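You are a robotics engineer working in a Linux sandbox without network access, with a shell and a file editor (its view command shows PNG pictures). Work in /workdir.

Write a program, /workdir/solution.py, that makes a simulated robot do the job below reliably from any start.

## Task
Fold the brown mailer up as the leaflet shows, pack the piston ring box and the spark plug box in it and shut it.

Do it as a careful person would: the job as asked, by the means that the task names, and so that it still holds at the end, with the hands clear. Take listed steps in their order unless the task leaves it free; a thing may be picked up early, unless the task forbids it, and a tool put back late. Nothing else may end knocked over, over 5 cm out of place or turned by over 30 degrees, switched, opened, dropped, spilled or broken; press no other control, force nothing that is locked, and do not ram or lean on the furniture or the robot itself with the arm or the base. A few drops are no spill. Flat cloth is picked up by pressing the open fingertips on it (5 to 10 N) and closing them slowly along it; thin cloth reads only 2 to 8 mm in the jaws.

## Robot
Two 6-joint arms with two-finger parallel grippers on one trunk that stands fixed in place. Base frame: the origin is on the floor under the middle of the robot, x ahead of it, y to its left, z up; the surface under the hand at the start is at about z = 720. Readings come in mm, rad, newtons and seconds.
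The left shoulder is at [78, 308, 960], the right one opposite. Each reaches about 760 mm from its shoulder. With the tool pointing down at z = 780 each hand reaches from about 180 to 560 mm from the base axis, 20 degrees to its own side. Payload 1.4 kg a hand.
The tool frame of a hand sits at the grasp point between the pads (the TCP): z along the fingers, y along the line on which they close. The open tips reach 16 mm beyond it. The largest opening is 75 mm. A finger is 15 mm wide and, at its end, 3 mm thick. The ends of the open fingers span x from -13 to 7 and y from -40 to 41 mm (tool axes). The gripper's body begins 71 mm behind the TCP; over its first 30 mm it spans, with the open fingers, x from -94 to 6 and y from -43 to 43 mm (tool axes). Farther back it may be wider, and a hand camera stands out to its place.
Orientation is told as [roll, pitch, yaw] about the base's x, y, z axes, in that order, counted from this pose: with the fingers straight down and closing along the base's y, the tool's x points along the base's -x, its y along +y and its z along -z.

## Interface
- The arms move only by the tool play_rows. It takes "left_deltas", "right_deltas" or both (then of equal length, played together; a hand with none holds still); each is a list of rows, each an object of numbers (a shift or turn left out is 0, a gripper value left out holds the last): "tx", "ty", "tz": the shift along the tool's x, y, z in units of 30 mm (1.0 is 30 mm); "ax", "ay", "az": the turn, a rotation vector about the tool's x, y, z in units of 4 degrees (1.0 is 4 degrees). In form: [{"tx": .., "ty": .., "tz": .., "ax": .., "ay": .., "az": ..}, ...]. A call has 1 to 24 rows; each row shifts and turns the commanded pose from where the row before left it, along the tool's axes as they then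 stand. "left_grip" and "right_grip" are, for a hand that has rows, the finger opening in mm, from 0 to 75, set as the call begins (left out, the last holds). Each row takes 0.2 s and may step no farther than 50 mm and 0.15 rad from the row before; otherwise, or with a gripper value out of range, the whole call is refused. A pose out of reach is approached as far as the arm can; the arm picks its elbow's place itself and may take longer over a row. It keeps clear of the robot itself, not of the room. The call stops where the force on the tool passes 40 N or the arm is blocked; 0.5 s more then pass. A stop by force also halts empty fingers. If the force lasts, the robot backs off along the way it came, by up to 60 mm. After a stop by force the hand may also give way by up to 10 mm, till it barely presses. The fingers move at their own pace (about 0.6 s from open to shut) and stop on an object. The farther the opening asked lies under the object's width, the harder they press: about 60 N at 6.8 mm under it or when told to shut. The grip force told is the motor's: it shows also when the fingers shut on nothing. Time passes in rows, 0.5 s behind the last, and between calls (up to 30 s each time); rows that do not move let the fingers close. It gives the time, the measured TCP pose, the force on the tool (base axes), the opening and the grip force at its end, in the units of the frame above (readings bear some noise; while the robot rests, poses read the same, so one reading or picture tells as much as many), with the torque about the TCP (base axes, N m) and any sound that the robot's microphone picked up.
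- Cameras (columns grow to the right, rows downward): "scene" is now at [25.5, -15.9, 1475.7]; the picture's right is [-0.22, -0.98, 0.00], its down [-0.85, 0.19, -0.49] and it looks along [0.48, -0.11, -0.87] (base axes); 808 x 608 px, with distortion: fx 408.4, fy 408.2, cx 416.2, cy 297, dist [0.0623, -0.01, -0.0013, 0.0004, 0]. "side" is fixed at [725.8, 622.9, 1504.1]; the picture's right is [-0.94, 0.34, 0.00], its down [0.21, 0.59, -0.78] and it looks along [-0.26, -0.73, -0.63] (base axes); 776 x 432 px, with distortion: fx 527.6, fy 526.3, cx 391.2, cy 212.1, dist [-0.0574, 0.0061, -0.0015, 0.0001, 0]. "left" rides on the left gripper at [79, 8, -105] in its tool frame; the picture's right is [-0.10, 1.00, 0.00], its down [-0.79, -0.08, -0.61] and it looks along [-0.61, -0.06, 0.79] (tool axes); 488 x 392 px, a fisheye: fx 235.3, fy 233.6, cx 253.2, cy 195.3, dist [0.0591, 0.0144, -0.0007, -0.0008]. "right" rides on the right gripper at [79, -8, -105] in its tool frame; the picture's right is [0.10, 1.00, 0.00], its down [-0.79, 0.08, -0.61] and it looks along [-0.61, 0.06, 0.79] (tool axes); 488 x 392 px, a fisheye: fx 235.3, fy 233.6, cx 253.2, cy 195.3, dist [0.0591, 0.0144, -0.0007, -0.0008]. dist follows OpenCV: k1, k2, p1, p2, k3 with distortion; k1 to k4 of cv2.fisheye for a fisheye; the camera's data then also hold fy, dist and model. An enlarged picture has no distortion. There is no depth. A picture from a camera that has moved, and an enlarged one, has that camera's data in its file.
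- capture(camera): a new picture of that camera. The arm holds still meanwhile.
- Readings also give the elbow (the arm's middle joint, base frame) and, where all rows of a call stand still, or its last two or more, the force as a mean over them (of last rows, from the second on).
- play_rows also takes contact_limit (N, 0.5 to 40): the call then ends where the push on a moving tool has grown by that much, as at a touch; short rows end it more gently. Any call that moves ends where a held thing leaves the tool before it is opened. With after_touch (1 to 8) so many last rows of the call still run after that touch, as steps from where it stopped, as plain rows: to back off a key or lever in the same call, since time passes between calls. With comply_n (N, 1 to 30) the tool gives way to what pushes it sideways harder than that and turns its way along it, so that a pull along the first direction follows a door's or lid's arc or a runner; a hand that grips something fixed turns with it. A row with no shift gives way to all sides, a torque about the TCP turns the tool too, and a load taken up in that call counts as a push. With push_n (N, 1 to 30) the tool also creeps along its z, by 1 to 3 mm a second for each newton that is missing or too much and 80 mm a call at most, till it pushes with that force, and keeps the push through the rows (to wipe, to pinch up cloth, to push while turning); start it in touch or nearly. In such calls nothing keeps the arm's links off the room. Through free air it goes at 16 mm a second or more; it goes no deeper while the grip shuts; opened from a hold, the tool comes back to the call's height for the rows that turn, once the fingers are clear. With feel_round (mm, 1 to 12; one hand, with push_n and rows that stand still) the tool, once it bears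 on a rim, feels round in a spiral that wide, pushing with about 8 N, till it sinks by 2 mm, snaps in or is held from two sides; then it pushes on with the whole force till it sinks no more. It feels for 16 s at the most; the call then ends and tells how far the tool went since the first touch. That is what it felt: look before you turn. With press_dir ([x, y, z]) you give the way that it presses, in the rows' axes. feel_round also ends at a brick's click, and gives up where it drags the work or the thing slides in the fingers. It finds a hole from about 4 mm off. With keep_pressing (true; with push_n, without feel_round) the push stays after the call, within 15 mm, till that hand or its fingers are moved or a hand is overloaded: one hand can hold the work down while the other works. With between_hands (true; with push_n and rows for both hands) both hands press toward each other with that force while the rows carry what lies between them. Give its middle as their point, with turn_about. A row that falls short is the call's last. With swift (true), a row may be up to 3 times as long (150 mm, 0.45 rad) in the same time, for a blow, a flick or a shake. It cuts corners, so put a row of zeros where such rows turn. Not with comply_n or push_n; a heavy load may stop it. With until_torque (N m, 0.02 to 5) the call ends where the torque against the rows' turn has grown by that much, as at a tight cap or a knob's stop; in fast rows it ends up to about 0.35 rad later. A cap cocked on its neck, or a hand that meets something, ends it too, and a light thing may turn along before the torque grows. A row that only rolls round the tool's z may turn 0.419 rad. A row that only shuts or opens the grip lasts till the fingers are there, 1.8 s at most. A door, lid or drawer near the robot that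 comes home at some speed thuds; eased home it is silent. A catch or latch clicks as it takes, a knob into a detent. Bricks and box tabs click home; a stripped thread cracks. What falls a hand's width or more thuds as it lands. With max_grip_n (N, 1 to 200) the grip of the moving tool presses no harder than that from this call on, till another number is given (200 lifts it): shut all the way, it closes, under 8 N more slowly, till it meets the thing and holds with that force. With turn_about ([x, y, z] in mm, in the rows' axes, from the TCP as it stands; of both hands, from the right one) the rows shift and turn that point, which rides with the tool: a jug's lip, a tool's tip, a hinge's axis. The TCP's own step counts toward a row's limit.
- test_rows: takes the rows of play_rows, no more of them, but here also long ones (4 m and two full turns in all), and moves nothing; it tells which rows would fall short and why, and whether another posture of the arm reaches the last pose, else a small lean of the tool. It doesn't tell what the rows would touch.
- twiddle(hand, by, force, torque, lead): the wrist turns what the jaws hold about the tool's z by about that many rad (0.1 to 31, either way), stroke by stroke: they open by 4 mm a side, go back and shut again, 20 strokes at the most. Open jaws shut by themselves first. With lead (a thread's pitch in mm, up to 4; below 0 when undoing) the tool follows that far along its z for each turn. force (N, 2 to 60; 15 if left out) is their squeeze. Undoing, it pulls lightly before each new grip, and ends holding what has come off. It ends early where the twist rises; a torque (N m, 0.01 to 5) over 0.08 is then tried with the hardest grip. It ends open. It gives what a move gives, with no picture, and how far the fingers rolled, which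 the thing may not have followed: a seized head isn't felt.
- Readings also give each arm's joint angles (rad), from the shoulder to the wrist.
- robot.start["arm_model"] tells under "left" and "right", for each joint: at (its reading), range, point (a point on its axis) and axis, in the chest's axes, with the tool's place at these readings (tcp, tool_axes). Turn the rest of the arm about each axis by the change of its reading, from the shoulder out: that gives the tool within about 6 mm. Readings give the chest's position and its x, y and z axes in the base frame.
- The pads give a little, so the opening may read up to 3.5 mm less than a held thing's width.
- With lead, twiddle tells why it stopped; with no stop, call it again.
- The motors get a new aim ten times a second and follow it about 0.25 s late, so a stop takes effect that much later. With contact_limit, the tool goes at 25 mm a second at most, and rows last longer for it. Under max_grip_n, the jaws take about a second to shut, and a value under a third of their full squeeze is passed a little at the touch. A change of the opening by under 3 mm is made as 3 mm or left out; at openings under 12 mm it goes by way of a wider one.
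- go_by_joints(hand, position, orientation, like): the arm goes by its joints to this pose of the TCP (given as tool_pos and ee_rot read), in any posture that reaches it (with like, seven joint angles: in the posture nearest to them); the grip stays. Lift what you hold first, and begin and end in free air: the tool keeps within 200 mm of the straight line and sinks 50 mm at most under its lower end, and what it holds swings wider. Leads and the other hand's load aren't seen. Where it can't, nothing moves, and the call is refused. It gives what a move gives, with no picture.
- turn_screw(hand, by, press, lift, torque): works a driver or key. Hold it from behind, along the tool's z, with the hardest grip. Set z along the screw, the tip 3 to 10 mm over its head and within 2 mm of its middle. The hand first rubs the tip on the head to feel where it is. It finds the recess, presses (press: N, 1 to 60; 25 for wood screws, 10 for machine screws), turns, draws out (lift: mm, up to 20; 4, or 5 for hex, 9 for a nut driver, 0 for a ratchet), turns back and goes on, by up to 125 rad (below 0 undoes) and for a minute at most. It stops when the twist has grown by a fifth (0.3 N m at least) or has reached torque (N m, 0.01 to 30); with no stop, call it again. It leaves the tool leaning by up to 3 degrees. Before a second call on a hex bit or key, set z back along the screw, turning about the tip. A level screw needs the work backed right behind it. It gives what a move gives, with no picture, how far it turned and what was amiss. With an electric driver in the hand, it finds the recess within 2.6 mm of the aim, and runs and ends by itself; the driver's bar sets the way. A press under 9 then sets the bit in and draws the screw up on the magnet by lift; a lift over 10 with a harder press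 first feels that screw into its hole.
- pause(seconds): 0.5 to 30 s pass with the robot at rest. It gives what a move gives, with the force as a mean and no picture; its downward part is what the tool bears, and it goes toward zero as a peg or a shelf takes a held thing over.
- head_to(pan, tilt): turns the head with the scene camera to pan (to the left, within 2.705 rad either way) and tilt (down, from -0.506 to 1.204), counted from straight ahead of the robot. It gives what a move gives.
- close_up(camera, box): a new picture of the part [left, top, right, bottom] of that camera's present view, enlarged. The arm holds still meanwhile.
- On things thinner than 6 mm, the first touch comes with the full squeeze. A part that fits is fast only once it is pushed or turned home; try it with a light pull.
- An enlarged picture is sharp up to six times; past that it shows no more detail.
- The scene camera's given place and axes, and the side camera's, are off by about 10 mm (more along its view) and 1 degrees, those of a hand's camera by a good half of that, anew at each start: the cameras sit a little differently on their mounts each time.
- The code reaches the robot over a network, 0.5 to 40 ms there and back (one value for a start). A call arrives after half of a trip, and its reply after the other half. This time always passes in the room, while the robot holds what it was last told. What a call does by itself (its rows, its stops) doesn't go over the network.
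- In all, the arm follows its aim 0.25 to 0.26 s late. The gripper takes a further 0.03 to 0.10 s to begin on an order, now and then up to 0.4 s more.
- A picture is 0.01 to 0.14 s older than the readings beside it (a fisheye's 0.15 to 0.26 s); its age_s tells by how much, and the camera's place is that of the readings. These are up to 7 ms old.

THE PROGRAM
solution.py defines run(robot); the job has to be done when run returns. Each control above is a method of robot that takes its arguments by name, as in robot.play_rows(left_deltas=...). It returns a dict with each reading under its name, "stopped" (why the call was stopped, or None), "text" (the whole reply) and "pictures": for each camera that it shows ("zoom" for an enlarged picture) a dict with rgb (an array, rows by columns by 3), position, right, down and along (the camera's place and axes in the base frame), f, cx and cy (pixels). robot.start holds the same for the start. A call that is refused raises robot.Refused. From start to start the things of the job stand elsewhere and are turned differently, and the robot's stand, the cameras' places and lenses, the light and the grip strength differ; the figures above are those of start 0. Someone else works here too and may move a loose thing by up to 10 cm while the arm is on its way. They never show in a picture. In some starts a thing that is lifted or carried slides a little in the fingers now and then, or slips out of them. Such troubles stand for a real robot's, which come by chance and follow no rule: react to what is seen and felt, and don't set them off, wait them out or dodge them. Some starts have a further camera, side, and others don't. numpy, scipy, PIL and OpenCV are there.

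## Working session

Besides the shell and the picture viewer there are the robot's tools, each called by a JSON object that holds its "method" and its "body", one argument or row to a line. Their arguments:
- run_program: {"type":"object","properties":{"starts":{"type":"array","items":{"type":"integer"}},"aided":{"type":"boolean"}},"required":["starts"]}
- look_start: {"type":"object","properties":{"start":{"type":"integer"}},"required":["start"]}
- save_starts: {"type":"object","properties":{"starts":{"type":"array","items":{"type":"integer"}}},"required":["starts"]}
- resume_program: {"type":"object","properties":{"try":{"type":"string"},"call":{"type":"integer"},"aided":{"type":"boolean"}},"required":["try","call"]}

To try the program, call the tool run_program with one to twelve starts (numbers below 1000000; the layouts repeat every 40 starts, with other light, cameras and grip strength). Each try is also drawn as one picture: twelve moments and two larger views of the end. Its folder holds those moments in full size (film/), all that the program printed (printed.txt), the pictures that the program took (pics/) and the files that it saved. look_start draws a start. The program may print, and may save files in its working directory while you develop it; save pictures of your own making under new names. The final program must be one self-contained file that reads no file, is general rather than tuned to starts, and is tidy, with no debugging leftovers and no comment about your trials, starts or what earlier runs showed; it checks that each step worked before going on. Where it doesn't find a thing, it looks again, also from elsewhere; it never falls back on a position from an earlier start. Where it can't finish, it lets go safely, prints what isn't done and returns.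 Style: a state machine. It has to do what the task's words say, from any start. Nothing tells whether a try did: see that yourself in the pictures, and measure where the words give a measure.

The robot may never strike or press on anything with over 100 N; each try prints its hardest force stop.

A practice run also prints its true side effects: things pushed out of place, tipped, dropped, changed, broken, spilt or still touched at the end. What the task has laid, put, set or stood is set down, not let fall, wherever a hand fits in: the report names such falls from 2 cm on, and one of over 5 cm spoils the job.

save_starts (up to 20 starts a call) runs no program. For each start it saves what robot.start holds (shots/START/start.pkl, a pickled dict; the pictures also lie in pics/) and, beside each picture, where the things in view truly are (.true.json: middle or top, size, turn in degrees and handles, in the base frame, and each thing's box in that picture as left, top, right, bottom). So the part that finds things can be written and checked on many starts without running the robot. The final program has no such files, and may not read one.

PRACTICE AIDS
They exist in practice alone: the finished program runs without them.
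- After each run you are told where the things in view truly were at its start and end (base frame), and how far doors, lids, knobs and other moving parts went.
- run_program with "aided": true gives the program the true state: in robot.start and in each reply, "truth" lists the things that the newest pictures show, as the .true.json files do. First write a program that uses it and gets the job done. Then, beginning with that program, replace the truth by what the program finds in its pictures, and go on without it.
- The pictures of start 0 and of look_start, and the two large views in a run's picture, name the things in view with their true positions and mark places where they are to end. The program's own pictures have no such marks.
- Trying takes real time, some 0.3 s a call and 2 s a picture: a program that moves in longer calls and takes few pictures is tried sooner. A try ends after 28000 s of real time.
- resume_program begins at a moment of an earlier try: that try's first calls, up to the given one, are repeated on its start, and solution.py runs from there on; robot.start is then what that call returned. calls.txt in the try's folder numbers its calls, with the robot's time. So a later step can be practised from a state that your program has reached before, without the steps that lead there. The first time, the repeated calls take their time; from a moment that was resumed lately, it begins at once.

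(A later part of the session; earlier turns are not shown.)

```bash
cd /workdir; ls; ls src dev; wc -l src/* dev/*
```

```text
dev
pics
runs
shots
solution.py
src
start0
view
dev:
__pycache__
addstate.py
base.py
build.py
cal.py
cal2.py
cal3.py
chk.py
dry.py
dry2.py
exp.py
fing.py
geo.py
kin.py
lab.py
ld.py
model.py
mont.py
mount.py
rect.py
see.py
selfcol.pkl
selfcol.py
selfcol0.pkl
selffit.py
sol.py
stiff.py
tops.py
wrap.py

src:
p1_arm.py
p2_mailer.py
p4_motion.py
p5_job.py
    279 src/p1_arm.py
    132 src/p2_mailer.py
    134 src/p4_motion.py
    363 src/p5_job.py
      0 dev/__pycache__
      5 dev/addstate.py
     53 dev/base.py
     10 dev/build.py
     39 dev/cal.py
     19 dev/cal2.py
     31 dev/cal3.py
     55 dev/chk.py
     39 dev/dry.py
      5 dev/dry2.py
     21 dev/exp.py
     17 dev/fing.py
     22 dev/geo.py
     16 dev/kin.py
    122 dev/lab.py
     10 dev/ld.py
    105 dev/model.py
     11 dev/mont.py
     55 dev/mount.py
     13 dev/rect.py
     13 dev/see.py
   3918 dev/selfcol.pkl
     23 dev/selfcol.py
   2139 dev/selfcol0.pkl
     37 dev/selffit.py
    908 dev/sol.py
     18 dev/stiff.py
     13 dev/tops.py
    124 dev/wrap.py
   8749 totalwc: dev/__pycache__: Is a directory
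```

```bash
cd /workdir; cat src/p1_arm.py src/p2_mailer.py
```

```text
"""Folds the brown mailer, packs the two small boxes in it and shuts it.

Lengths are in mm and forces in N. The mailer's own frame has its origin under the middle of its
floor, X to its right, Y toward its lid and Z up; hinge angles are in degrees, 0 when flat.
"""
from dataclasses import dataclass, field, replace
from itertools import product

import cv2
import numpy as np
from scipy.spatial.transform import Rotation

# ------------------------------------------------------------------ geometry

X, Y, Z = np.eye(3)
BENCH = 720.0


def vec(*values):
    return np.array(values, float)


def unit(vector):
    return vector / (np.linalg.norm(vector, axis=-1, keepdims=True) + 1e-12)


def turn(vector):
    """The rotation matrix of a rotation vector."""
    return cv2.Rodrigues(np.asarray(vector, float))[0]


def turn_vector(axes):
    return Rotation.from_matrix(axes).as_rotvec()


def about(axis, degrees):
    return turn(axis * np.radians(degrees))


def heading(degrees):
    return vec(np.cos(np.radians(degrees)), np.sin(np.radians(degrees)), 0)


def bearing(vector):
    return np.degrees(np.arctan2(vector[1], vector[0]))


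def wrapped(degrees, period=360):
    return (degrees + period / 2) % period - period / 2


def lean(toward, tilt, camera):
    """Tool axes: fingers down, the camera on the bearing `camera`, then the tips tilted to `toward`."""
    return about(heading(toward - 90), tilt) @ about(Z, camera) @ np.diag([1.0, -1, -1])


# ------------------------------------------------------------------ arms

SIDES = {"left": 1, "right": -1}
LOW = vec(-2.583, -1.536, 0.26, -1.536, 0.035, -2.059)
HIGH = vec(3.019, 2.059, 3.054, 1.536, 3.107, 2.059)
UPPER_ARM, FOREARM, FOREARM_KINK = 264.0, np.hypot(245, 60), np.arctan2(60, 245)
FLANGE_TO_TCP = vec(166.3, 0, -44)
FLANGE_TO_TOOL = np.array([[0, 0, 1.0], [0, 1, 0], [-1, 0, 0]])
POINTING_DOWN = np.diag([-1.0, 1, -1])
GAINS = vec(80, 80, 80, 10, 10, 10)                          # N m / rad
FLEX = np.radians([0.11, 0.06, 0.11, 0.4, 0.5, 0.5])         # rad / N m, behind the encoders
SAG = np.radians([0, 0.11, 0.33, 0.55, 0.5, 0.5])            # the same under the arm's own weight
BACKLASH = np.radians([0.2, 0.22, 0.23, 0.22, 0.12, 0.6])
PLAY = BACKLASH + np.radians([0.2, 0.75, 0.6, 0.45, 0.35, 0.4])   # backlash and friction together
TIP = vec(0, 0, 15.5)


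def arm_base(name):
    return vec(60, 300 * SIDES[name], 960)


def links(name, q):
    """The TCP, the tool's axes, and a point and the axis of each joint."""
    mirror = -SIDES[name]
    base = arm_base(name)
    swivel = turn(Z * mirror * q[0])
    shoulder = base + swivel @ vec(20, 0, 0)
    elbow = shoulder + swivel @ turn(Y * q[1]) @ vec(0, 0, UPPER_ARM)
    fore = swivel @ turn(Y * (q[1] + q[2] - np.pi / 2))
    knuckle = elbow + fore @ vec(245, 0, 60)
    pitched = fore @ turn(Y * q[3])
    wrist = knuckle + pitched @ vec(74, 0, 0)
    yawed = pitched @ turn(Z * -mirror * (q[4] - np.pi / 2))
    flange = yawed @ turn(X * mirror * q[5])
    across = swivel[:, 1]
    return (wrist + flange @ FLANGE_TO_TCP, flange @ FLANGE_TO_TOOL,
            np.array([base, shoulder, elbow, knuckle, wrist, wrist]),
            np.array([Z * mirror, across, across, across, -mirror * pitched[:, 2], mirror * yawed[:, 0]]))


def solve(name, tcp, axes):
    """The joint angles for a tool pose, and how far inside the arm's limits they are (rad)."""
    mirror = -SIDES[name]
    flange = axes @ FLANGE_TO_TOOL.T
    wrist = tcp - flange @ FLANGE_TO_TCP - arm_base(name)
    azimuth = np.arctan2(wrist[1], wrist[0])
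    swivel = turn(Z * azimuth)
    along = swivel.T @ flange[:, 0]
    sideways, pitch = np.arcsin(np.clip(along[1], -1, 1)), np.arctan2(-along[2], along[0])
    pitched = swivel @ turn(Y * pitch)
    knuckle = swivel.T @ (wrist - 74 * pitched[:, 0]) - vec(20, 0, 0)
    span = np.hypot(knuckle[0], knuckle[2])
    bend = np.arccos(np.clip((span ** 2 - UPPER_ARM ** 2 - FOREARM ** 2) / (2 * UPPER_ARM * FOREARM), -1, 1))
    shoulder = (np.arctan2(knuckle[0], knuckle[2])
                - np.arctan2(FOREARM * np.sin(bend), UPPER_ARM + FOREARM * np.cos(bend)))
    elbow = bend + FOREARM_KINK
    roll = (pitched @ turn(Z * sideways)).T @ flange
    q = vec(mirror * azimuth, shoulder, elbow, pitch - (shoulder + elbow - np.pi / 2),
            np.pi / 2 - mirror * sideways, mirror * np.arctan2(roll[2, 1], roll[1, 1]))
    return q, min((q - LOW).min(), (HIGH - q).min(), (UPPER_ARM + FOREARM - 4 - span) / 150)


def tool_pose(reply, name):
    axes = Rotation.from_euler("xyz", reply[name + "_ee_rot"]).as_matrix() @ POINTING_DOWN
    return np.array(reply[name + "_tool_pos"], float), axes


@dataclass
class Spot:
    """Where the point `tip` of a tool is to be, how the tool is turned, and the force it exerts there."""
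    point: np.ndarray
    axes: np.ndarray
    force: np.ndarray = field(default_factory=lambda: np.zeros(3))
    tip: np.ndarray = field(default_factory=lambda: TIP)

    @property
    def tcp(self):
        return self.point - self.axes @ self.tip

    def shifted(self, by):
        return replace(self, point=self.point + by, force=np.zeros(3))


class OutOfReach(Exception):
    pass


class Arm:
    """Turns true poses of the fingers into commands for soft joints with friction and wrong zeros."""

    def __init__(self, name, reply):
        self.name = name
        self.offset = np.zeros(6)
        self.lead = np.zeros(6)
        self.read(reply)
        self.start_over()

    def read(self, reply):
        self.reading = tool_pose(reply, self.name)
        self.motors = solve(self.name, *self.reading)[0]
        self.gap = reply[self.name + "_finger_gap"]

    def start_over(self):
        """Goes on from where the arm stands, as after a stop."""
        self.sent = self.reading
        self.lead = np.zeros(6)
        self.load = np.zeros(6)
        self.wanted = self.joints()
        self.goal = self.spot()

    def bending(self, q, load):
        """What the true joint angles have beyond the motors' readings."""
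        tcp, axes, points, directions = links(self.name, q)
        middles = np.vstack([(points[1:4] + points[2:5]) / 2, points[4], tcp + axes @ vec(-38, 0, -110)])
        weights = 9.81e-3 * vec(1.3, 1.0, 0.45, 0.4, 0.75)
        levers = np.cross(directions[:, None], middles[None] - points[:, None])[..., 2]
        gravity = -(np.triu(levers, -1) * weights).sum(1)
        return self.offset + SAG * gravity - FLEX * load - BACKLASH * np.clip(self.lead / PLAY, -1, 1)

    def joints(self):
        return self.motors + self.bending(self.motors, self.load)

    def spot(self, tip=TIP):
        tcp, axes = links(self.name, self.joints())[:2]
        return Spot(tcp + axes @ tip, axes, tip=tip)

    def joints_for(self, spot):
        return solve(self.name, spot.tcp, spot.axes)[0]

    def margin(self, spot):
        """How far inside their limits the motors are at a spot."""
        q, margin = solve(self.name, spot.tcp, spot.axes)
        q = q - self.offset
        return min(margin, (q - LOW).min(), (HIGH - q).min())

    def command(self):
        friction = self.lead - BACKLASH * np.clip(self.lead / PLAY, -1, 1)
        q = self.wanted - self.bending(self.wanted, self.load) + friction + self.load / GAINS
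        return links(self.name, np.clip(q, LOW + 0.02, HIGH - 0.02))[:2]

    def step_to(self, spot):
        q, margin = solve(self.name, spot.tcp, spot.axes)
        if margin < -0.1:
            raise OutOfReach(f"the {self.name} hand cannot reach {spot.point.round()}")
        points, directions = links(self.name, q)[2:]
        self.lead = np.clip(self.lead + 8 * (q - self.wanted), -PLAY, PLAY)
        self.load = np.cross(directions, (spot.point - points) / 1000) @ spot.force
        self.wanted, self.goal = q, spot
        return self.command()

    def follow(self, spots, pace):
        """Commands for straight lines through the spots, `pace` mm a row."""
        commands = []
        for spot in spots:
            old = self.goal
            start = old.tcp + old.axes @ spot.tip
            twist = turn_vector(old.axes.T @ spot.axes)
            rows = int(np.ceil(max(1, np.linalg.norm(spot.point - start) / pace, np.linalg.norm(twist) / 0.12,
                                   np.linalg.norm(spot.force - old.force) / (1 + pace / 5))))
            for share in np.arange(1, rows + 1) / rows:
                commands.append(self.step_to(Spot(
                    start + (spot.point - start) * share, old.axes @ turn(twist * share),
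                    old.force + (spot.force - old.force) * share, spot.tip)))
        return commands

    def swing(self, path):
        """Commands for a path of joint angles through free air."""
        poses = [links(self.name, q)[:2] for q in path]
        return [self.step_to(Spot(tcp + axes @ TIP, axes)) for tcp, axes in poses]

    def miss(self):
        return self.goal.point - self.spot(self.goal.tip).point

    def nudge(self):
        """A command that makes up for what the joints still lack of the last spot."""
        lack = self.wanted - self.joints()
        way = np.sign(lack)
        lead = way * np.maximum(PLAY, way * (self.lead + lack))
        self.lead = np.where(abs(lack) > np.radians(0.12), np.clip(lead, -4 * PLAY, 4 * PLAY), self.lead)
        return [self.command()]

    def rows(self, commands):
        """The rows of play_rows for the commands; one that is too long is cut up."""
        rows = []
        for tcp, axes in commands:
            (start, old), twist = self.sent, turn_vector(self.sent[1].T @ axes)
            pieces = int(max(np.linalg.norm(tcp - start) / 48, np.linalg.norm(twist) / 0.145)) + 1
            for piece in range(pieces):
                shift = (old @ turn(twist * piece / pieces)).T @ (tcp - start) / pieces
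                values = [*shift / 30, *np.degrees(twist / pieces) / 4]
                rows.append(dict(zip(("tx", "ty", "tz", "ax", "ay", "az"), map(float, values))))
            self.sent = tcp, axes
        return rows


def arm_balls(name, q, gap):
    """Balls (x, y, z, radius) that fill the hand and the forearm, the fingers' first."""
    tcp, axes, points, directions = links(name, q)
    hand = [(x, side * (gap / 2 + max(0, (10 - z) * 0.16)), z, radius) for side in (1, -1) for x, z, radius in
            ((0, 10, 5), (-3, -2, 8), (-14, -14, 9), (-2, -18, 8), (-8, -36, 14), (-32, -36, 14),
             (-8, -58, 16), (-40, -58, 16), (-76, -60, 16))]
    hand += [(x, y, -82, 19) for x in (-10, -44, -78) for y in (-28, 0, 28)]
    hand += [(-44, 0, z, 31) for z in (-110, -135, -160, -185)]
    hand += [(x, SIDES[name] * x / 10, -120, 8) for x in (5, 25, 45, 62)] + [(80, 8 * SIDES[name], -118, 18)]
    hand = np.array(hand, float)
    hand[:, :3] = hand[:, :3] @ axes.T + tcp
    forearm = [(*(points[3] + (points[2] - points[3]) * share + 15 * Z), 42) for share in np.linspace(0.15, 1, 7)]
    motor = directions[4] * SIDES[name]
    wrist = [(*(points[4] + 72 * motor), 31), (*(points[4] + 68 * motor + 0.28 * (points[3] - points[4])), 31),
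             (*(points[4] + 10 * motor), 32), (*(0.8 * points[3] + 0.2 * points[4] + 7 * motor), 46)]
    return np.vstack([hand, wrist, forearm])


def gap_to_trunk(balls):
    outside = np.maximum(abs(balls[:, :3] - vec(20, 0, 840)) - vec(108, 400, 22), 0)
    return (np.linalg.norm(outside, axis=1) - balls[:, 3]).min() - 40


def gap_between(balls, others):
    distances = np.linalg.norm(balls[:, None, :3] - others[None, :, :3], axis=2)
    return (distances - balls[:, None, 3] - others[None, :, 3]).min()


# ------------------------------------------------------------------ the mailer

CARD = 2.8
HALF_WIDTH, HALF_DEPTH, HEIGHT = 85.7, 50.5, 58.8
EAR_HINGE, EAR_LENGTH = 82.4, 46.0
LID_LENGTH, LID_HALF_WIDTH, WING_LENGTH, TUCK_LENGTH = 97.7, 74.4, 49.8, 53.6
OUTER_WALL, WALL_TOP, INNER_WALL = 59.0, 6.9, 56.2
LEFT, RIGHT = -1, 1


@dataclass
class Panel:
    """A piece of the flat blank with the hinge that joins it to its parent."""
    parent: str
    pivot: np.ndarray
    axis: np.ndarray
    outline: np.ndarray


def sided(side, name):
    return ("right " if side == RIGHT else "left ") + name


def make_panels():
    def symmetric(half):
        return np.array(half + [(-x, y) for x, y in half[::-1]])

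    ear = np.array([(82.4, 53.8), (124.5, 53.8), (128.4, 57.7), (128.4, 91.3), (104, 106.2), (82.4, 107.4)])
    wing = np.array([(74.4, 112.1), (85, 114.2), (95, 119.3), (105, 128), (115, 140), (124.2, 153.8),
                     (124.2, 183.6), (74.4, 201)])
    outer = np.array([(85.7, -50.5), (90, -52), (144.7, -52), (144.7, 52), (90, 52), (85.7, 50.5)])
    top = np.array([(144.7, -47.8), (151.6, -47.8), (151.6, 47.8), (144.7, 47.8)])
    inner = np.array([(151.6, -47.8), (207.8, -44.8), (207.8, 44.8), (151.6, 47.8)])
    panels = {
        "floor": Panel(None, 0 * X, X, symmetric([(85.7, -50.5), (85.7, 50.5)])),
        "front wall": Panel("floor", -50.5 * Y, -X, symmetric(
            [(3.3, -99), (8.5, -102.8), (11, -109.4), (82.4, -109.4), (82.4, -50.5)])),
        "back wall": Panel("floor", 50.5 * Y, X, symmetric([(82.4, 50.5), (82.4, 109.3)])),
        "lid": Panel("back wall", 109.3 * Y, X, symmetric([(74.4, 109.3), (74.4, 207)])),
        "tuck flap": Panel("lid", 207 * Y, X, symmetric(
            [(69.9, 207), (69.9, 238.6), (68.1, 247.1), (63.4, 254.1), (56.3, 258.9), (48, 260.6)]))}
    for side in (LEFT, RIGHT):
        for name, parent, hinge, outline in (
                ("front ear", "front wall", 82.4, ear * (1, -1)), ("back ear", "back wall", 82.4, ear),
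                ("outer wall", "floor", 85.7, outer), ("wall top", sided(side, "outer wall"), 144.7, top),
                ("inner wall", sided(side, "wall top"), 151.6, inner), ("lid wing", "lid", 74.4, wing)):
            panels[sided(side, name)] = Panel(parent, side * hinge * X, -side * Y, outline * (side, 1))
    return panels


PANELS = make_panels()
NAMES = list(PANELS)


def inside(outline, points):
    a, b = outline, np.roll(outline, -1, 0)
    x, y = points[:, :1], points[:, 1:2]
    crossing = a[:, 0] + (y - a[:, 1]) * (b[:, 0] - a[:, 0]) / (b[:, 1] - a[:, 1] + 1e-12)
    return (((a[:, 1] > y) != (b[:, 1] > y)) & (x < crossing)).sum(1) % 2 == 1


def distance_to(outline, points):
    """Distance in the plane from points to a polygon, 0 inside it."""
    edges = np.roll(outline, -1, 0) - outline
    offsets = points[:, None, :2] - outline
    shares = np.clip((offsets * edges).sum(2) / (edges ** 2).sum(1), 0, 1)
    return np.linalg.norm(offsets - shares[..., None] * edges, axis=2).min(1) * ~inside(outline, points)


def panel_frames(angles):
    """For each panel the rotation and shift from the flat blank's mid-plane to the mailer's frame."""
    frames = {"floor": (np.eye(3), Z * CARD / 2)}
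    for name, panel in PANELS.items():
        if panel.parent:
            fold = about(panel.axis, angles.get(name, 0))
            axes, shift = frames[panel.parent]
            frames[name] = axes @ fold, axes @ (panel.pivot - fold @ panel.pivot) + shift
    return frames


def on_panel(name, angles, x, y, z=0):
    """Where a point of the flat blank gets to, and its panel's axes."""
    axes, shift = panel_frames(angles)[name]
    return axes @ vec(x, y, z) + shift, axes


@dataclass
class Mailer:
    centre: np.ndarray
    yaw: float
    angles: dict = field(default_factory=lambda: dict.fromkeys(NAMES[1:], 0.0))

    @property
    def axes(self):
        return about(Z, self.yaw)

    def to_base(self, points):
        return points @ self.axes.T + self.centre

    def from_base(self, points):
        return (points - self.centre) @ self.axes

    def placed(self, spot):
        axes = self.axes
        return Spot(self.to_base(spot.point), axes @ spot.axes, axes @ spot.force, spot.tip)

    def gaps_to(self, balls):
        """For each panel how far it is from the nearest of the balls."""
        points, gaps = self.from_base(balls[:, :3]), {}
        for name, (axes, shift) in panel_frames(self.angles).items():
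            flat = (points - shift) @ axes
            gaps[name] = (np.hypot(distance_to(PANELS[name].outline, flat), flat[:, 2]) - balls[:, 3]).min() - CARD / 2
        return gaps


@dataclass
class Parcel:
    """One of the two boxes to be packed; its yaw is the bearing of its length."""
    name: str
    size: np.ndarray
    centre: np.ndarray = None
    yaw: float = 0.0
    held: bool = False
    packed: bool = False

    def gap_to(self, balls):
        if self.centre is None:
            return np.inf
        outside = np.maximum(abs((balls[:, :3] - self.centre) @ about(Z, self.yaw)) - self.size / 2, 0)
        return (np.linalg.norm(outside, axis=1) - balls[:, 3]).min()
```

```bash
cd /workdir; cat src/p4_motion.py src/p5_job.py
```

```text
# ------------------------------------------------------------------ moving

class Setback(Exception):
    """A step did not go as planned; it can be tried again."""


def rest_spot(name):
    return Spot(vec(290, 420 * SIDES[name], 905), POINTING_DOWN)


def joint_path(corners):
    """Rows of joint angles through the corners, eased at both ends."""
    corners = np.array(corners)
    lengths = abs(np.diff(corners, axis=0) / vec(0.08, 0.08, 0.08, 0.11, 0.11, 0.12)).max(1)
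    marks = np.r_[0, np.cumsum(lengths)]
    strides = np.r_[0.5, np.ones(max(0, int(np.ceil(marks[-1] - 1.6)))), 0.6, 0.35, 0.15]
    stations = np.cumsum(strides) / strides.sum() * marks[-1]
    return list(np.transpose([np.interp(stations, marks, joint) for joint in corners.T]))


class Body:
    """Both arms, moved one at a time and kept clear of each other and of the work."""

    def __init__(self, robot):
        self.robot = robot
        self.arms = {side: Arm(name, robot.start) for side, name in ((LEFT, "left"), (RIGHT, "right"))}
        self.mailer = None
        self.parcels = []

    def call(self, control, **arguments):
        reply = getattr(self.robot, control)(**arguments)
        if "left_tool_pos" in reply:
            for arm in self.arms.values():
                arm.read(reply)
        return reply

    def other(self, arm):
        return self.arms[RIGHT if arm is self.arms[LEFT] else LEFT]

    def play_together(self, commands, **options):
        rows = {arm.name + "_deltas": arm.rows(poses) for arm, poses in commands.items()}
        length = max(map(len, rows.values()))
        rows = {key: some + [{"tx": 0.0}] * (length - len(some)) for key, some in rows.items()}
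        for first in range(0, length, 24):
            reply = self.call("play_rows", **{key: some[first:first + 24] for key, some in rows.items()}, **options)
            options = {}
            if reply["stopped"] or "out of reach" in reply["text"]:
                for arm in commands:
                    arm.start_over()
                raise Setback(reply["stopped"] or "a row fell short")
        return reply

    def play(self, arm, commands, grip=None, squeeze=200):
        options = {} if grip is None else {arm.name + "_grip": float(grip), "max_grip_n": float(squeeze)}
        return self.play_together({arm: commands}, **options)

    def move(self, arm, spots, pace=12, **options):
        return self.play(arm, arm.follow(spots, pace), **options)

    def work(self, arm, spots, pace=12, **options):
        """Moves through spots that are given in the mailer's frame."""
        return self.move(arm, [self.mailer.placed(spot) for spot in spots], pace, **options)

    def set_grip(self, arm, opening, squeeze=200):
        return self.play(arm, [arm.sent] * (6 if squeeze < 200 else 2), grip=opening, squeeze=squeeze)

    def touch_down(self, arm, spot, force):
        """Sets the fingertips gently on a spot (base frame) and presses down."""
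        self.move(arm, [spot.shifted(7 * Z)])
        self.settle(arm, 2.5)
        self.play(arm, arm.follow([replace(spot, force=-3 * Z)], 2.5) + arm.follow([replace(spot, force=-force * Z)], 12))

    def settle(self, arm, within=1.2):
        for _ in range(3):
            if np.linalg.norm(arm.miss()) < within:
                break
            self.play(arm, arm.nudge())

    def go_by_joints(self, arm, spot):
        """The one move to an absolute pose; after it the commanded pose is known."""
        (tcp, axes), = arm.follow([spot], np.inf)[-1:]
        turned = Rotation.from_matrix(axes @ POINTING_DOWN).as_euler("xyz")
        self.call("go_by_joints", hand=arm.name, position=tcp.tolist(), orientation=turned.tolist(),
                  like=np.insert(arm.wanted, 2, 0).tolist())
        arm.sent = tcp, axes

    def clearance(self, arm, q, gap):
        balls, other = arm_balls(arm.name, q, gap), self.other(arm)
        gaps = [(balls[:, 2] - balls[:, 3]).min() - BENCH, gap_to_trunk(balls) - 5,
                gap_between(balls, arm_balls(other.name, other.wanted, other.gap)) - 10]
        gaps += [parcel.gap_to(balls) for parcel in self.parcels if not parcel.held]
        if self.mailer:
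            gaps += self.mailer.gaps_to(balls).values()
        return min(gaps)

    def route(self, arm, end, gap):
        """The first of a few ways through the air that keeps clear of everything, else the clearest."""
        def raised(q, by):
            tcp, axes = links(arm.name, q)[:2]
            higher, margin = solve(arm.name, tcp + by * Z, axes)
            return higher if margin > 0.05 else None

        start = arm.wanted
        rest = arm.joints_for(rest_spot(arm.name))
        heights = sorted(product((0, 40, 90, 150), repeat=2), key=sum)
        ways = [[start, raised(start, up), *by, raised(end, down), end] for by in ([], [rest]) for up, down in heights]
        ends = [(links(arm.name, q)[0], self.clearance(arm, q, gap)) for q in (start, end)]
        best, best_slack = None, -np.inf
        for corners in ways:
            if any(corner is None for corner in corners):
                continue
            path, slack = joint_path(corners), np.inf
            for q in path[:-1]:
                tcp = links(arm.name, q)[0]
                needed = min(22, *(room + 0.1 * np.linalg.norm(tcp - place) - 3 for place, room in ends))
                slack = min(slack, self.clearance(arm, q, gap) - needed)
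                if slack < min(best_slack, 0):
                    break
            if slack > best_slack:
                best, best_slack = path, slack
            if slack >= 0:
                break
        return best

    def travel(self, arm, spot, grip=None):
        if arm.margin(spot) < -0.05:
            raise OutOfReach(f"the {arm.name} hand cannot reach {spot.point.round()}")
        path = self.route(arm, arm.joints_for(spot), max(arm.gap, grip or 0))
        self.play(arm, arm.swing(path[:-1]) + [arm.step_to(spot)], grip=grip)

    def rest(self, arm):
        self.travel(arm, rest_spot(arm.name))


# ------------------------------------------------------------------ the job

WORK_YAW = -90
FLOOR_CORNERS = np.c_[PANELS["floor"].outline, np.zeros(4)]
TO_FRONT, TO_BACK = 270, 90
DRAG_POINTS = [(0, 0), (0, 158), (0, 232)] + [(side * x, y) for side in (LEFT, RIGHT) for x, y in
                                              ((180, 0), (115, 0), (102, -77), (102, 77), (97, 163))]


def outward(side):
    """The bearing of one side in the mailer's frame."""
    return 0 if side == RIGHT else 180


def pad(axes, gap, toward):
    """The end of the pad of that finger which lies toward a direction."""
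    return TIP + Y * np.sign(axes[:, 1] @ toward) * gap / 2


def between(first, last, share):
    return Mailer(first.centre + (last.centre - first.centre) * share,
                  first.yaw + wrapped(last.yaw - first.yaw) * share)


def steps(first, last, step):
    return np.linspace(first, last, int(np.ceil(abs(last - first) / step)) + 1)


class Job(Body):
    def __init__(self, robot):
        super().__init__(robot)
        self.parcels = [Parcel("piston ring box", vec(66, 55, 16)), Parcel("spark plug box", vec(85, 24, 20))]
        self.state = "find"
        self.pinning = None

    def run(self):
        setbacks = 0
        while self.state != "done":
            try:
                self.state, setbacks = self.step(), 0
            except Setback as reason:
                setbacks += 1
                print(f"setback at {self.state}: {reason}")
                if setbacks > self.patience:
                    return
                self.recover()

    patience = 3

    def recover(self):
        """Lets go, takes both hands out of the work and looks at everything anew."""
        for arm in sorted(self.arms.values(), key=lambda arm: SIDES[arm.name] == -(self.pinning or 0)):
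            arm.start_over()
            if arm.goal.point[2] < BENCH + 140:
                self.set_grip(arm, min(75, arm.gap + 20))
                self.move(arm, [arm.goal.shifted(-40 * arm.goal.axes[:, 2])])
        self.pinning = None
        for parcel in self.parcels:
            parcel.held = False
        for arm in self.arms.values():
            self.rest(arm)
        self.look_at_parcels()

    def step(self):
        return getattr(self, self.state)()

    # -------------------------------------------------------------- making room

    def find(self):
        self.survey()
        normal, offset = self.edge
        places = [vec(x, y, BENCH) for x in range(400, 470, 5) for y in range(-120, 45, 5)]
        places = [place for place in places if (Mailer(place, WORK_YAW).to_base(FLOOR_CORNERS) @ normal).min() > offset + 12]
        self.target = Mailer(min(places, key=lambda place: np.hypot(2.5 * (place[0] - 400), place[1] - 20)), WORK_YAW)
        return "park"

    def room_at(self, arm, spot, gap):
        """How comfortable a spot is for an arm: below 0 it is out of reach or too near the trunk."""
        margin = arm.margin(spot)
        if margin < 0.08:
            return margin - 0.08
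        return min(margin - 0.08, (gap_to_trunk(arm_balls(arm.name, arm.joints_for(spot), gap)) - 20) / 100, 0.25)

    def grasp_spot(self, parcel, camera, tilt):
        """The hand across a box, its tips tilted away from the camera's side."""
        point = vec(*parcel.centre[:2], BENCH + 4 + 6 * np.sin(np.radians(tilt))) - heading(camera) * tilt / 6
        return Spot(point, lean(camera + 180, tilt, camera))

    def grasps(self, parcel, tilts):
        """The ways to take a box, as (arm, camera bearing, tilt), the best first."""
        found = []
        for arm, quarter, tilt in product(self.arms.values(), range(4), tilts):
            if parcel.size[1 - quarter % 2] > 70:
                continue
            spot = self.grasp_spot(parcel, parcel.yaw + 90 * quarter, tilt)
            room = min(self.room_at(arm, where, 75) for where in (spot, spot.shifted(45 * Z)))
            if room > 0:
                found.append((room - abs(tilt - 20) / 200 - quarter % 2 * 0.3, arm, parcel.yaw + 90 * quarter, tilt))
        return [way[1:] for way in sorted(found, key=lambda way: -way[0])]

    def out_of_the_way(self, parcel, centre):
        x, y, _ = self.target.from_base(centre)
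        radius = np.linalg.norm(parcel.size[:2]) / 2
        if y < 185 + radius and abs(x) < 310 + radius:
            return False
        ball = vec(*centre[:2], BENCH, radius)[None]
        return all(min(between(self.mailer, self.target, share).gaps_to(ball).values()) > 18
                   for share in np.linspace(0, 1, 5))

    def parking_spot(self, parcel, arm, tilt):
        """The hand's spot at the nearest free place on the bench that is out of the way."""
        normal, offset = self.edge
        base, others = arm_base(arm.name), [other for other in self.parcels if other is not parcel]
        places = [vec(x, y, BENCH) for x in range(400, 720, 15) for y in range(-150, 420, 15)]
        for centre in sorted(places, key=lambda place: np.linalg.norm(place - arm_base("left"))):
            if not 45 < normal @ centre - offset < 350 or any(
                    np.linalg.norm((centre - other.centre)[:2]) < 105 for other in others):
                continue
            spot = self.grasp_spot(replace(parcel, centre=centre), bearing(base - centre), tilt)
            if self.out_of_the_way(parcel, centre) and self.room_at(arm, spot, 75) > 0:
                return spot
        return None

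    def take_parcel(self, parcel, arm, camera, tilt):
        spot = self.grasp_spot(parcel, camera, tilt)
        self.travel(arm, spot.shifted(45 * Z), grip=75)
        self.sight(arm)
        self.move(arm, [spot.shifted(20 * Z)])
        self.settle(arm, 2)
        self.move(arm, [spot])
        self.settle(arm, 2)
        self.set_grip(arm, 0, squeeze=14)
        self.tell(arm, "gripped")
        parcel.held = True

    def park(self):
        for parcel in self.parcels:
            if self.out_of_the_way(parcel, parcel.centre) and self.grasps(parcel, [30]):
                continue
            for arm, camera, tilt in self.grasps(parcel, [10, 20, 30, 40, 48]):
                place = self.parking_spot(parcel, arm, tilt)
                if place is not None:
                    break
            print(parcel.name, arm.name, camera, tilt, place.point)
            self.take_parcel(parcel, arm, camera, tilt)
            self.move(arm, [arm.goal.shifted(32 * Z), place.shifted(32 * Z), place.shifted(5 * Z)], pace=25)
            self.move(arm, [replace(place, force=-2 * Z)], pace=4)
            self.tell(arm, "down")
            self.set_grip(arm, 75)
            parcel.held = False
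            self.move(arm, [place.shifted(45 * Z)])
            self.rest(arm)
            self.look_at_parcels()
            print(parcel.centre, parcel.yaw)
        return "drag"

    def drag_spots(self, arm, point, tilt, poses):
        """One fingertip on a point of the blank, for each of the blank's poses."""
        spots = []
        for pose in poses:
            place = pose.to_base(vec(*point, CARD + 6 * abs(np.sin(np.radians(tilt)))))
            away = bearing(place - arm_base(arm.name))
            spots.append(Spot(place, lean(away, tilt, away + 180)))
        return spots

    def drag_holds(self, poses):
        """For both arms the spots from which they can slide the blank through the poses."""
        choices = []
        for arm in self.arms.values():
            holds = []
            for point in DRAG_POINTS:
                room, tilt = max((min(self.room_at(arm, spot, 0) for spot in self.drag_spots(arm, point, tilt, poses[::4]))
                                  - abs(tilt - 10) / 400, tilt) for tilt in (-20, 10, 30, 48))
                spots = self.drag_spots(arm, point, tilt, poses)
                holds.append((room, point, spots, [arm_balls(arm.name, arm.joints_for(spot), 0) for spot in spots[::4]]))
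            choices.append(sorted(holds, key=lambda hold: -hold[0])[:8])

        def merit(pair):
            left, right = pair
            apart = min(gap_between(*balls) for balls in zip(left[3], right[3]))
            spread = np.linalg.norm(np.subtract(left[1], right[1]))
            return min(left[0], right[0], (apart - 30) / 100, (spread - 150) / 500) + spread / 5000

        return [hold[2] for hold in max(product(*choices), key=merit)]

    def drag(self):
        for _ in range(4):
            way = self.target.centre - self.mailer.centre
            if np.linalg.norm(way) < 15 and abs(wrapped(self.target.yaw - self.mailer.yaw)) < 3:
                return "back_wall"
            poses = [between(self.mailer, self.target, share) for share in np.linspace(0, 1, 21)]
            holds = dict(zip(self.arms.values(), self.drag_holds(poses)))
            for arm, spots in holds.items():
                print(arm.name, self.mailer.from_base(spots[0].point), spots[0].axes[:, 2])
                self.travel(arm, spots[0].shifted(55 * Z), grip=0)
                self.sight(arm)
            for arm, spots in holds.items():
                self.touch_down(arm, spots[0], 7)
            commands = {}
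            for arm, spots in holds.items():
                pulls = [unit(new.point - old.point) * min(4.8, 1.5 * step) for step, (old, new) in enumerate(zip(spots, spots[1:]))]
                commands[arm] = [arm.step_to(replace(spot, force=pull - 7 * Z)) for spot, pull in zip(spots, pulls + pulls[-1:])]
            self.play_together(commands)
            for arm in holds:
                self.tell(arm, "dragged")
            self.play_together({arm: arm.follow([spots[-1], spots[-1].shifted(40 * Z)], 15) for arm, spots in holds.items()})
            for arm in holds:
                self.rest(arm)
            self.look()
        return "back_wall"

    # -------------------------------------------------------------- strokes

    def pin(self, side, spot, gap, force=16):
        """Holds the mailer down with one hand."""
        arm = self.arms[side]
        self.unpin()
        self.make_way(self.other(arm))
        self.travel(arm, self.mailer.placed(spot.shifted(-25 * spot.axes[:, 2])), grip=gap)
        self.sight(arm)
        self.touch_down(arm, self.mailer.placed(spot), force)
        self.tell(arm, "pin")
        self.pinning = side

    def make_way(self, arm):
        side = SIDES[arm.name]
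        self.travel(arm, self.mailer.placed(Spot(vec(-side * 215, -20, 150), lean(0, 0, 270 - side * 20))))

    def unpin(self):
        if self.pinning:
            arm, self.pinning = self.arms[self.pinning], None
            self.move(arm, [arm.goal.shifted(0 * Z), arm.goal.shifted(15 * Z)])

    def lift_edge(self, arm, name, point, out, angle, lift):
        """Lifts a flat panel by its edge: a pad presses on the edge and carries it up by friction."""
        gap, push, axes = 40, 4.2, lean(bearing(-out), 10, TO_FRONT)
        tip = pad(axes, gap, out)
        edge = vec(*point, 0)
        landing = Spot(edge + 4.5 * out, axes, tip=tip)
        self.travel(arm, self.mailer.placed(landing.shifted(30 * Z)), grip=gap)
        self.sight(arm)
        self.work(arm, [landing.shifted(7 * Z)])
        self.settle(arm)
        self.work(arm, [replace(landing, force=-4 * Z)], pace=2.5)
        self.work(arm, [Spot(edge, axes, -down * Z - push * out, tip) for down in (4, 3, 2, 1)], pace=2)
        path = []
        for share in steps(0, angle, 6):
            place, panel = on_panel(name, {**self.mailer.angles, name: share}, *point)
            path.append(Spot(place - Z, axes, panel @ (lift * min(1, share / 15) * Z - push * out), tip))
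        self.work(arm, path, pace=5)
        self.tell(arm, "lifted")
        self.look(tag="lifted")
        self.work(arm, [path[-1].shifted(0 * Z), path[-1].shifted(18 * out)])
        self.look()

    def push_spot(self, name, point, out, angle, attitude, force):
        """Where shut fingers carry a panel by its edge or, once it is steep, by its face."""
        edge, panel = on_panel(name, {**self.mailer.angles, name: angle}, *point)
        normal, axes = panel[:, 2], attitude(angle)
        along = axes[:, 2] if axes[:, 2] @ normal < 0 else -panel @ out
        thickness = CARD / 2 + abs(axes[:, 1] @ normal) * 3 + abs(axes[:, 0] @ normal) * 6
        place = edge + 13 * along - thickness * normal
        place[2] = max(place[2], 3)
        grip = max(0, -1.3 * axes[:, 2] @ normal - 0.3)
        return Spot(place, axes, force * (normal - grip * panel @ out))

    def push_up(self, arm, name, point, out, goal, attitude, force):
        """Bends one hinge beyond `goal` so that it springs back to it."""
        aim = goal + 15
        for _ in range(4):
            now = self.mailer.angles[name]
            if now > goal - 3:
                return
            path = [self.push_spot(name, point, out, angle, attitude, force) for angle in steps(now, aim, 8)]
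            first = path[0].shifted(on_panel(name, self.mailer.angles, *point)[1] @ (8 * out - 12 * Z))
            first.point[2] = max(first.point[2], 4)
            if np.linalg.norm(self.mailer.to_base(first.point) - arm.goal.point) > 25 or arm.gap > 5:
                self.travel(arm, self.mailer.placed(first.shifted(-22 * first.axes[:, 2])), grip=0)
                self.sight(arm)
            self.work(arm, [first])
            self.settle(arm, 2.5)
            self.work(arm, path, pace=7)
            self.settle(arm)
            self.tell(arm, "pushed")
            self.look(tag="pushed")
            self.work(arm, [self.push_spot(name, point, out, aim - back, attitude, 0) for back in (15, 30)])
            self.look()
            aim += np.clip(goal - self.mailer.angles[name], 0, 10)

    # -------------------------------------------------------------- folding

    def ear_hold(self, wall, side, wall_angle, ear_angle, swivel, depth=26.0):
        """The hand astride an ear, its fingers turned by `swivel` toward the wall's foot."""
        end = 1 if wall == "back wall" else -1
        ear = sided(side, wall.replace("wall", "ear"))
        place, axes = on_panel(ear, {wall: wall_angle, ear: ear_angle}, side * (EAR_HINGE + depth), end * 79)
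        swivelled = axes @ about(Z, end * side * swivel)
        return Spot(place, np.c_[-swivelled[:, 1], side * swivelled[:, 2], -side * swivelled[:, 0]])

    def raise_wall(self, wall, side, swivel):
        """An ear, lifted a little, is the handle by which its wall is bent up."""
        arm, end = self.arms[side], 1 if wall == "back wall" else -1
        ear = sided(side, wall.replace("wall", "ear"))
        self.lift_edge(arm, ear, (side * 128.4, end * 75), side * X, 42, 0.8)
        gap = 30
        hold = self.ear_hold(wall, side, 0, 30, 0)
        lower = pad(hold.axes, gap, -Z)
        under = [Spot(vec(side * x, end * 79, z), hold.axes, tip=lower) for x, z in ((150, 22), (136, 4.5), (112, 4.5))]
        self.travel(arm, self.mailer.placed(under[0]), grip=gap)
        self.sight(arm)
        self.work(arm, under[1:2])
        self.settle(arm)
        self.tipcam(arm, "before")
        self.work(arm, under[2:] + [hold], pace=6)
        self.settle(arm, 2)
        self.tipcam(arm, "astride", h=50)
        self.set_grip(arm, 0, squeeze=25)
        self.tipcam(arm, "pinched", h=50)
        path = [replace(self.ear_hold(wall, side, angle, np.interp(angle, [45, 95], [30, 5]), swivel * min(1, angle / 85)),
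                        force=-2 * Z) for angle in steps(0, 108, 6)]
        for part in (path[:7], path[7:13], path[13:]):
            self.work(arm, part, pace=8)
            self.tell(arm, "steered")
            self.look(tag="steered")
        self.settle(arm, 2)
        self.tell(arm, "settled")
        self.look(tag="settled")
        self.peek()
        self.work(arm, [path[-4].shifted(0 * Z)])
        self.set_grip(arm, 22)
        self.work(arm, [path[-4].shifted(-35 * path[-4].axes[:, 2])])
        self.look()

    def back_wall(self):
        self.pin(RIGHT, Spot(vec(10, 25, CARD), lean(111, 37, 21)), 0)
        self.raise_wall("back wall", LEFT, 38)
        return "front_wall"

    def front_wall(self):
        self.pin(RIGHT, Spot(vec(16, 20, CARD), lean(143, 23, 16)), 0)
        self.raise_wall("front wall", LEFT, 55)
        return "left_ears"

    def ears(self, side):
        for name, y in (("front ear", -78), ("back ear", 78)):
            self.push_up(self.arms[side], sided(side, name), (side * 128.4, y), side * X, 90,
                         lambda angle: lean(outward(-side), 50, TO_FRONT), 1.3)

    def pin_inside(self, side):
        self.pin(side, Spot(vec(side * 26, -8, CARD), lean(90 + side * 40, 21, 270 - side * 5)), 0)

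    def right_ears(self):
        self.ears(RIGHT)
        return "left_ears"

    def left_ears(self):
        self.pin_inside(RIGHT)
        self.ears(LEFT)
        return "done"


def run(robot):
    Job(robot).run()
```

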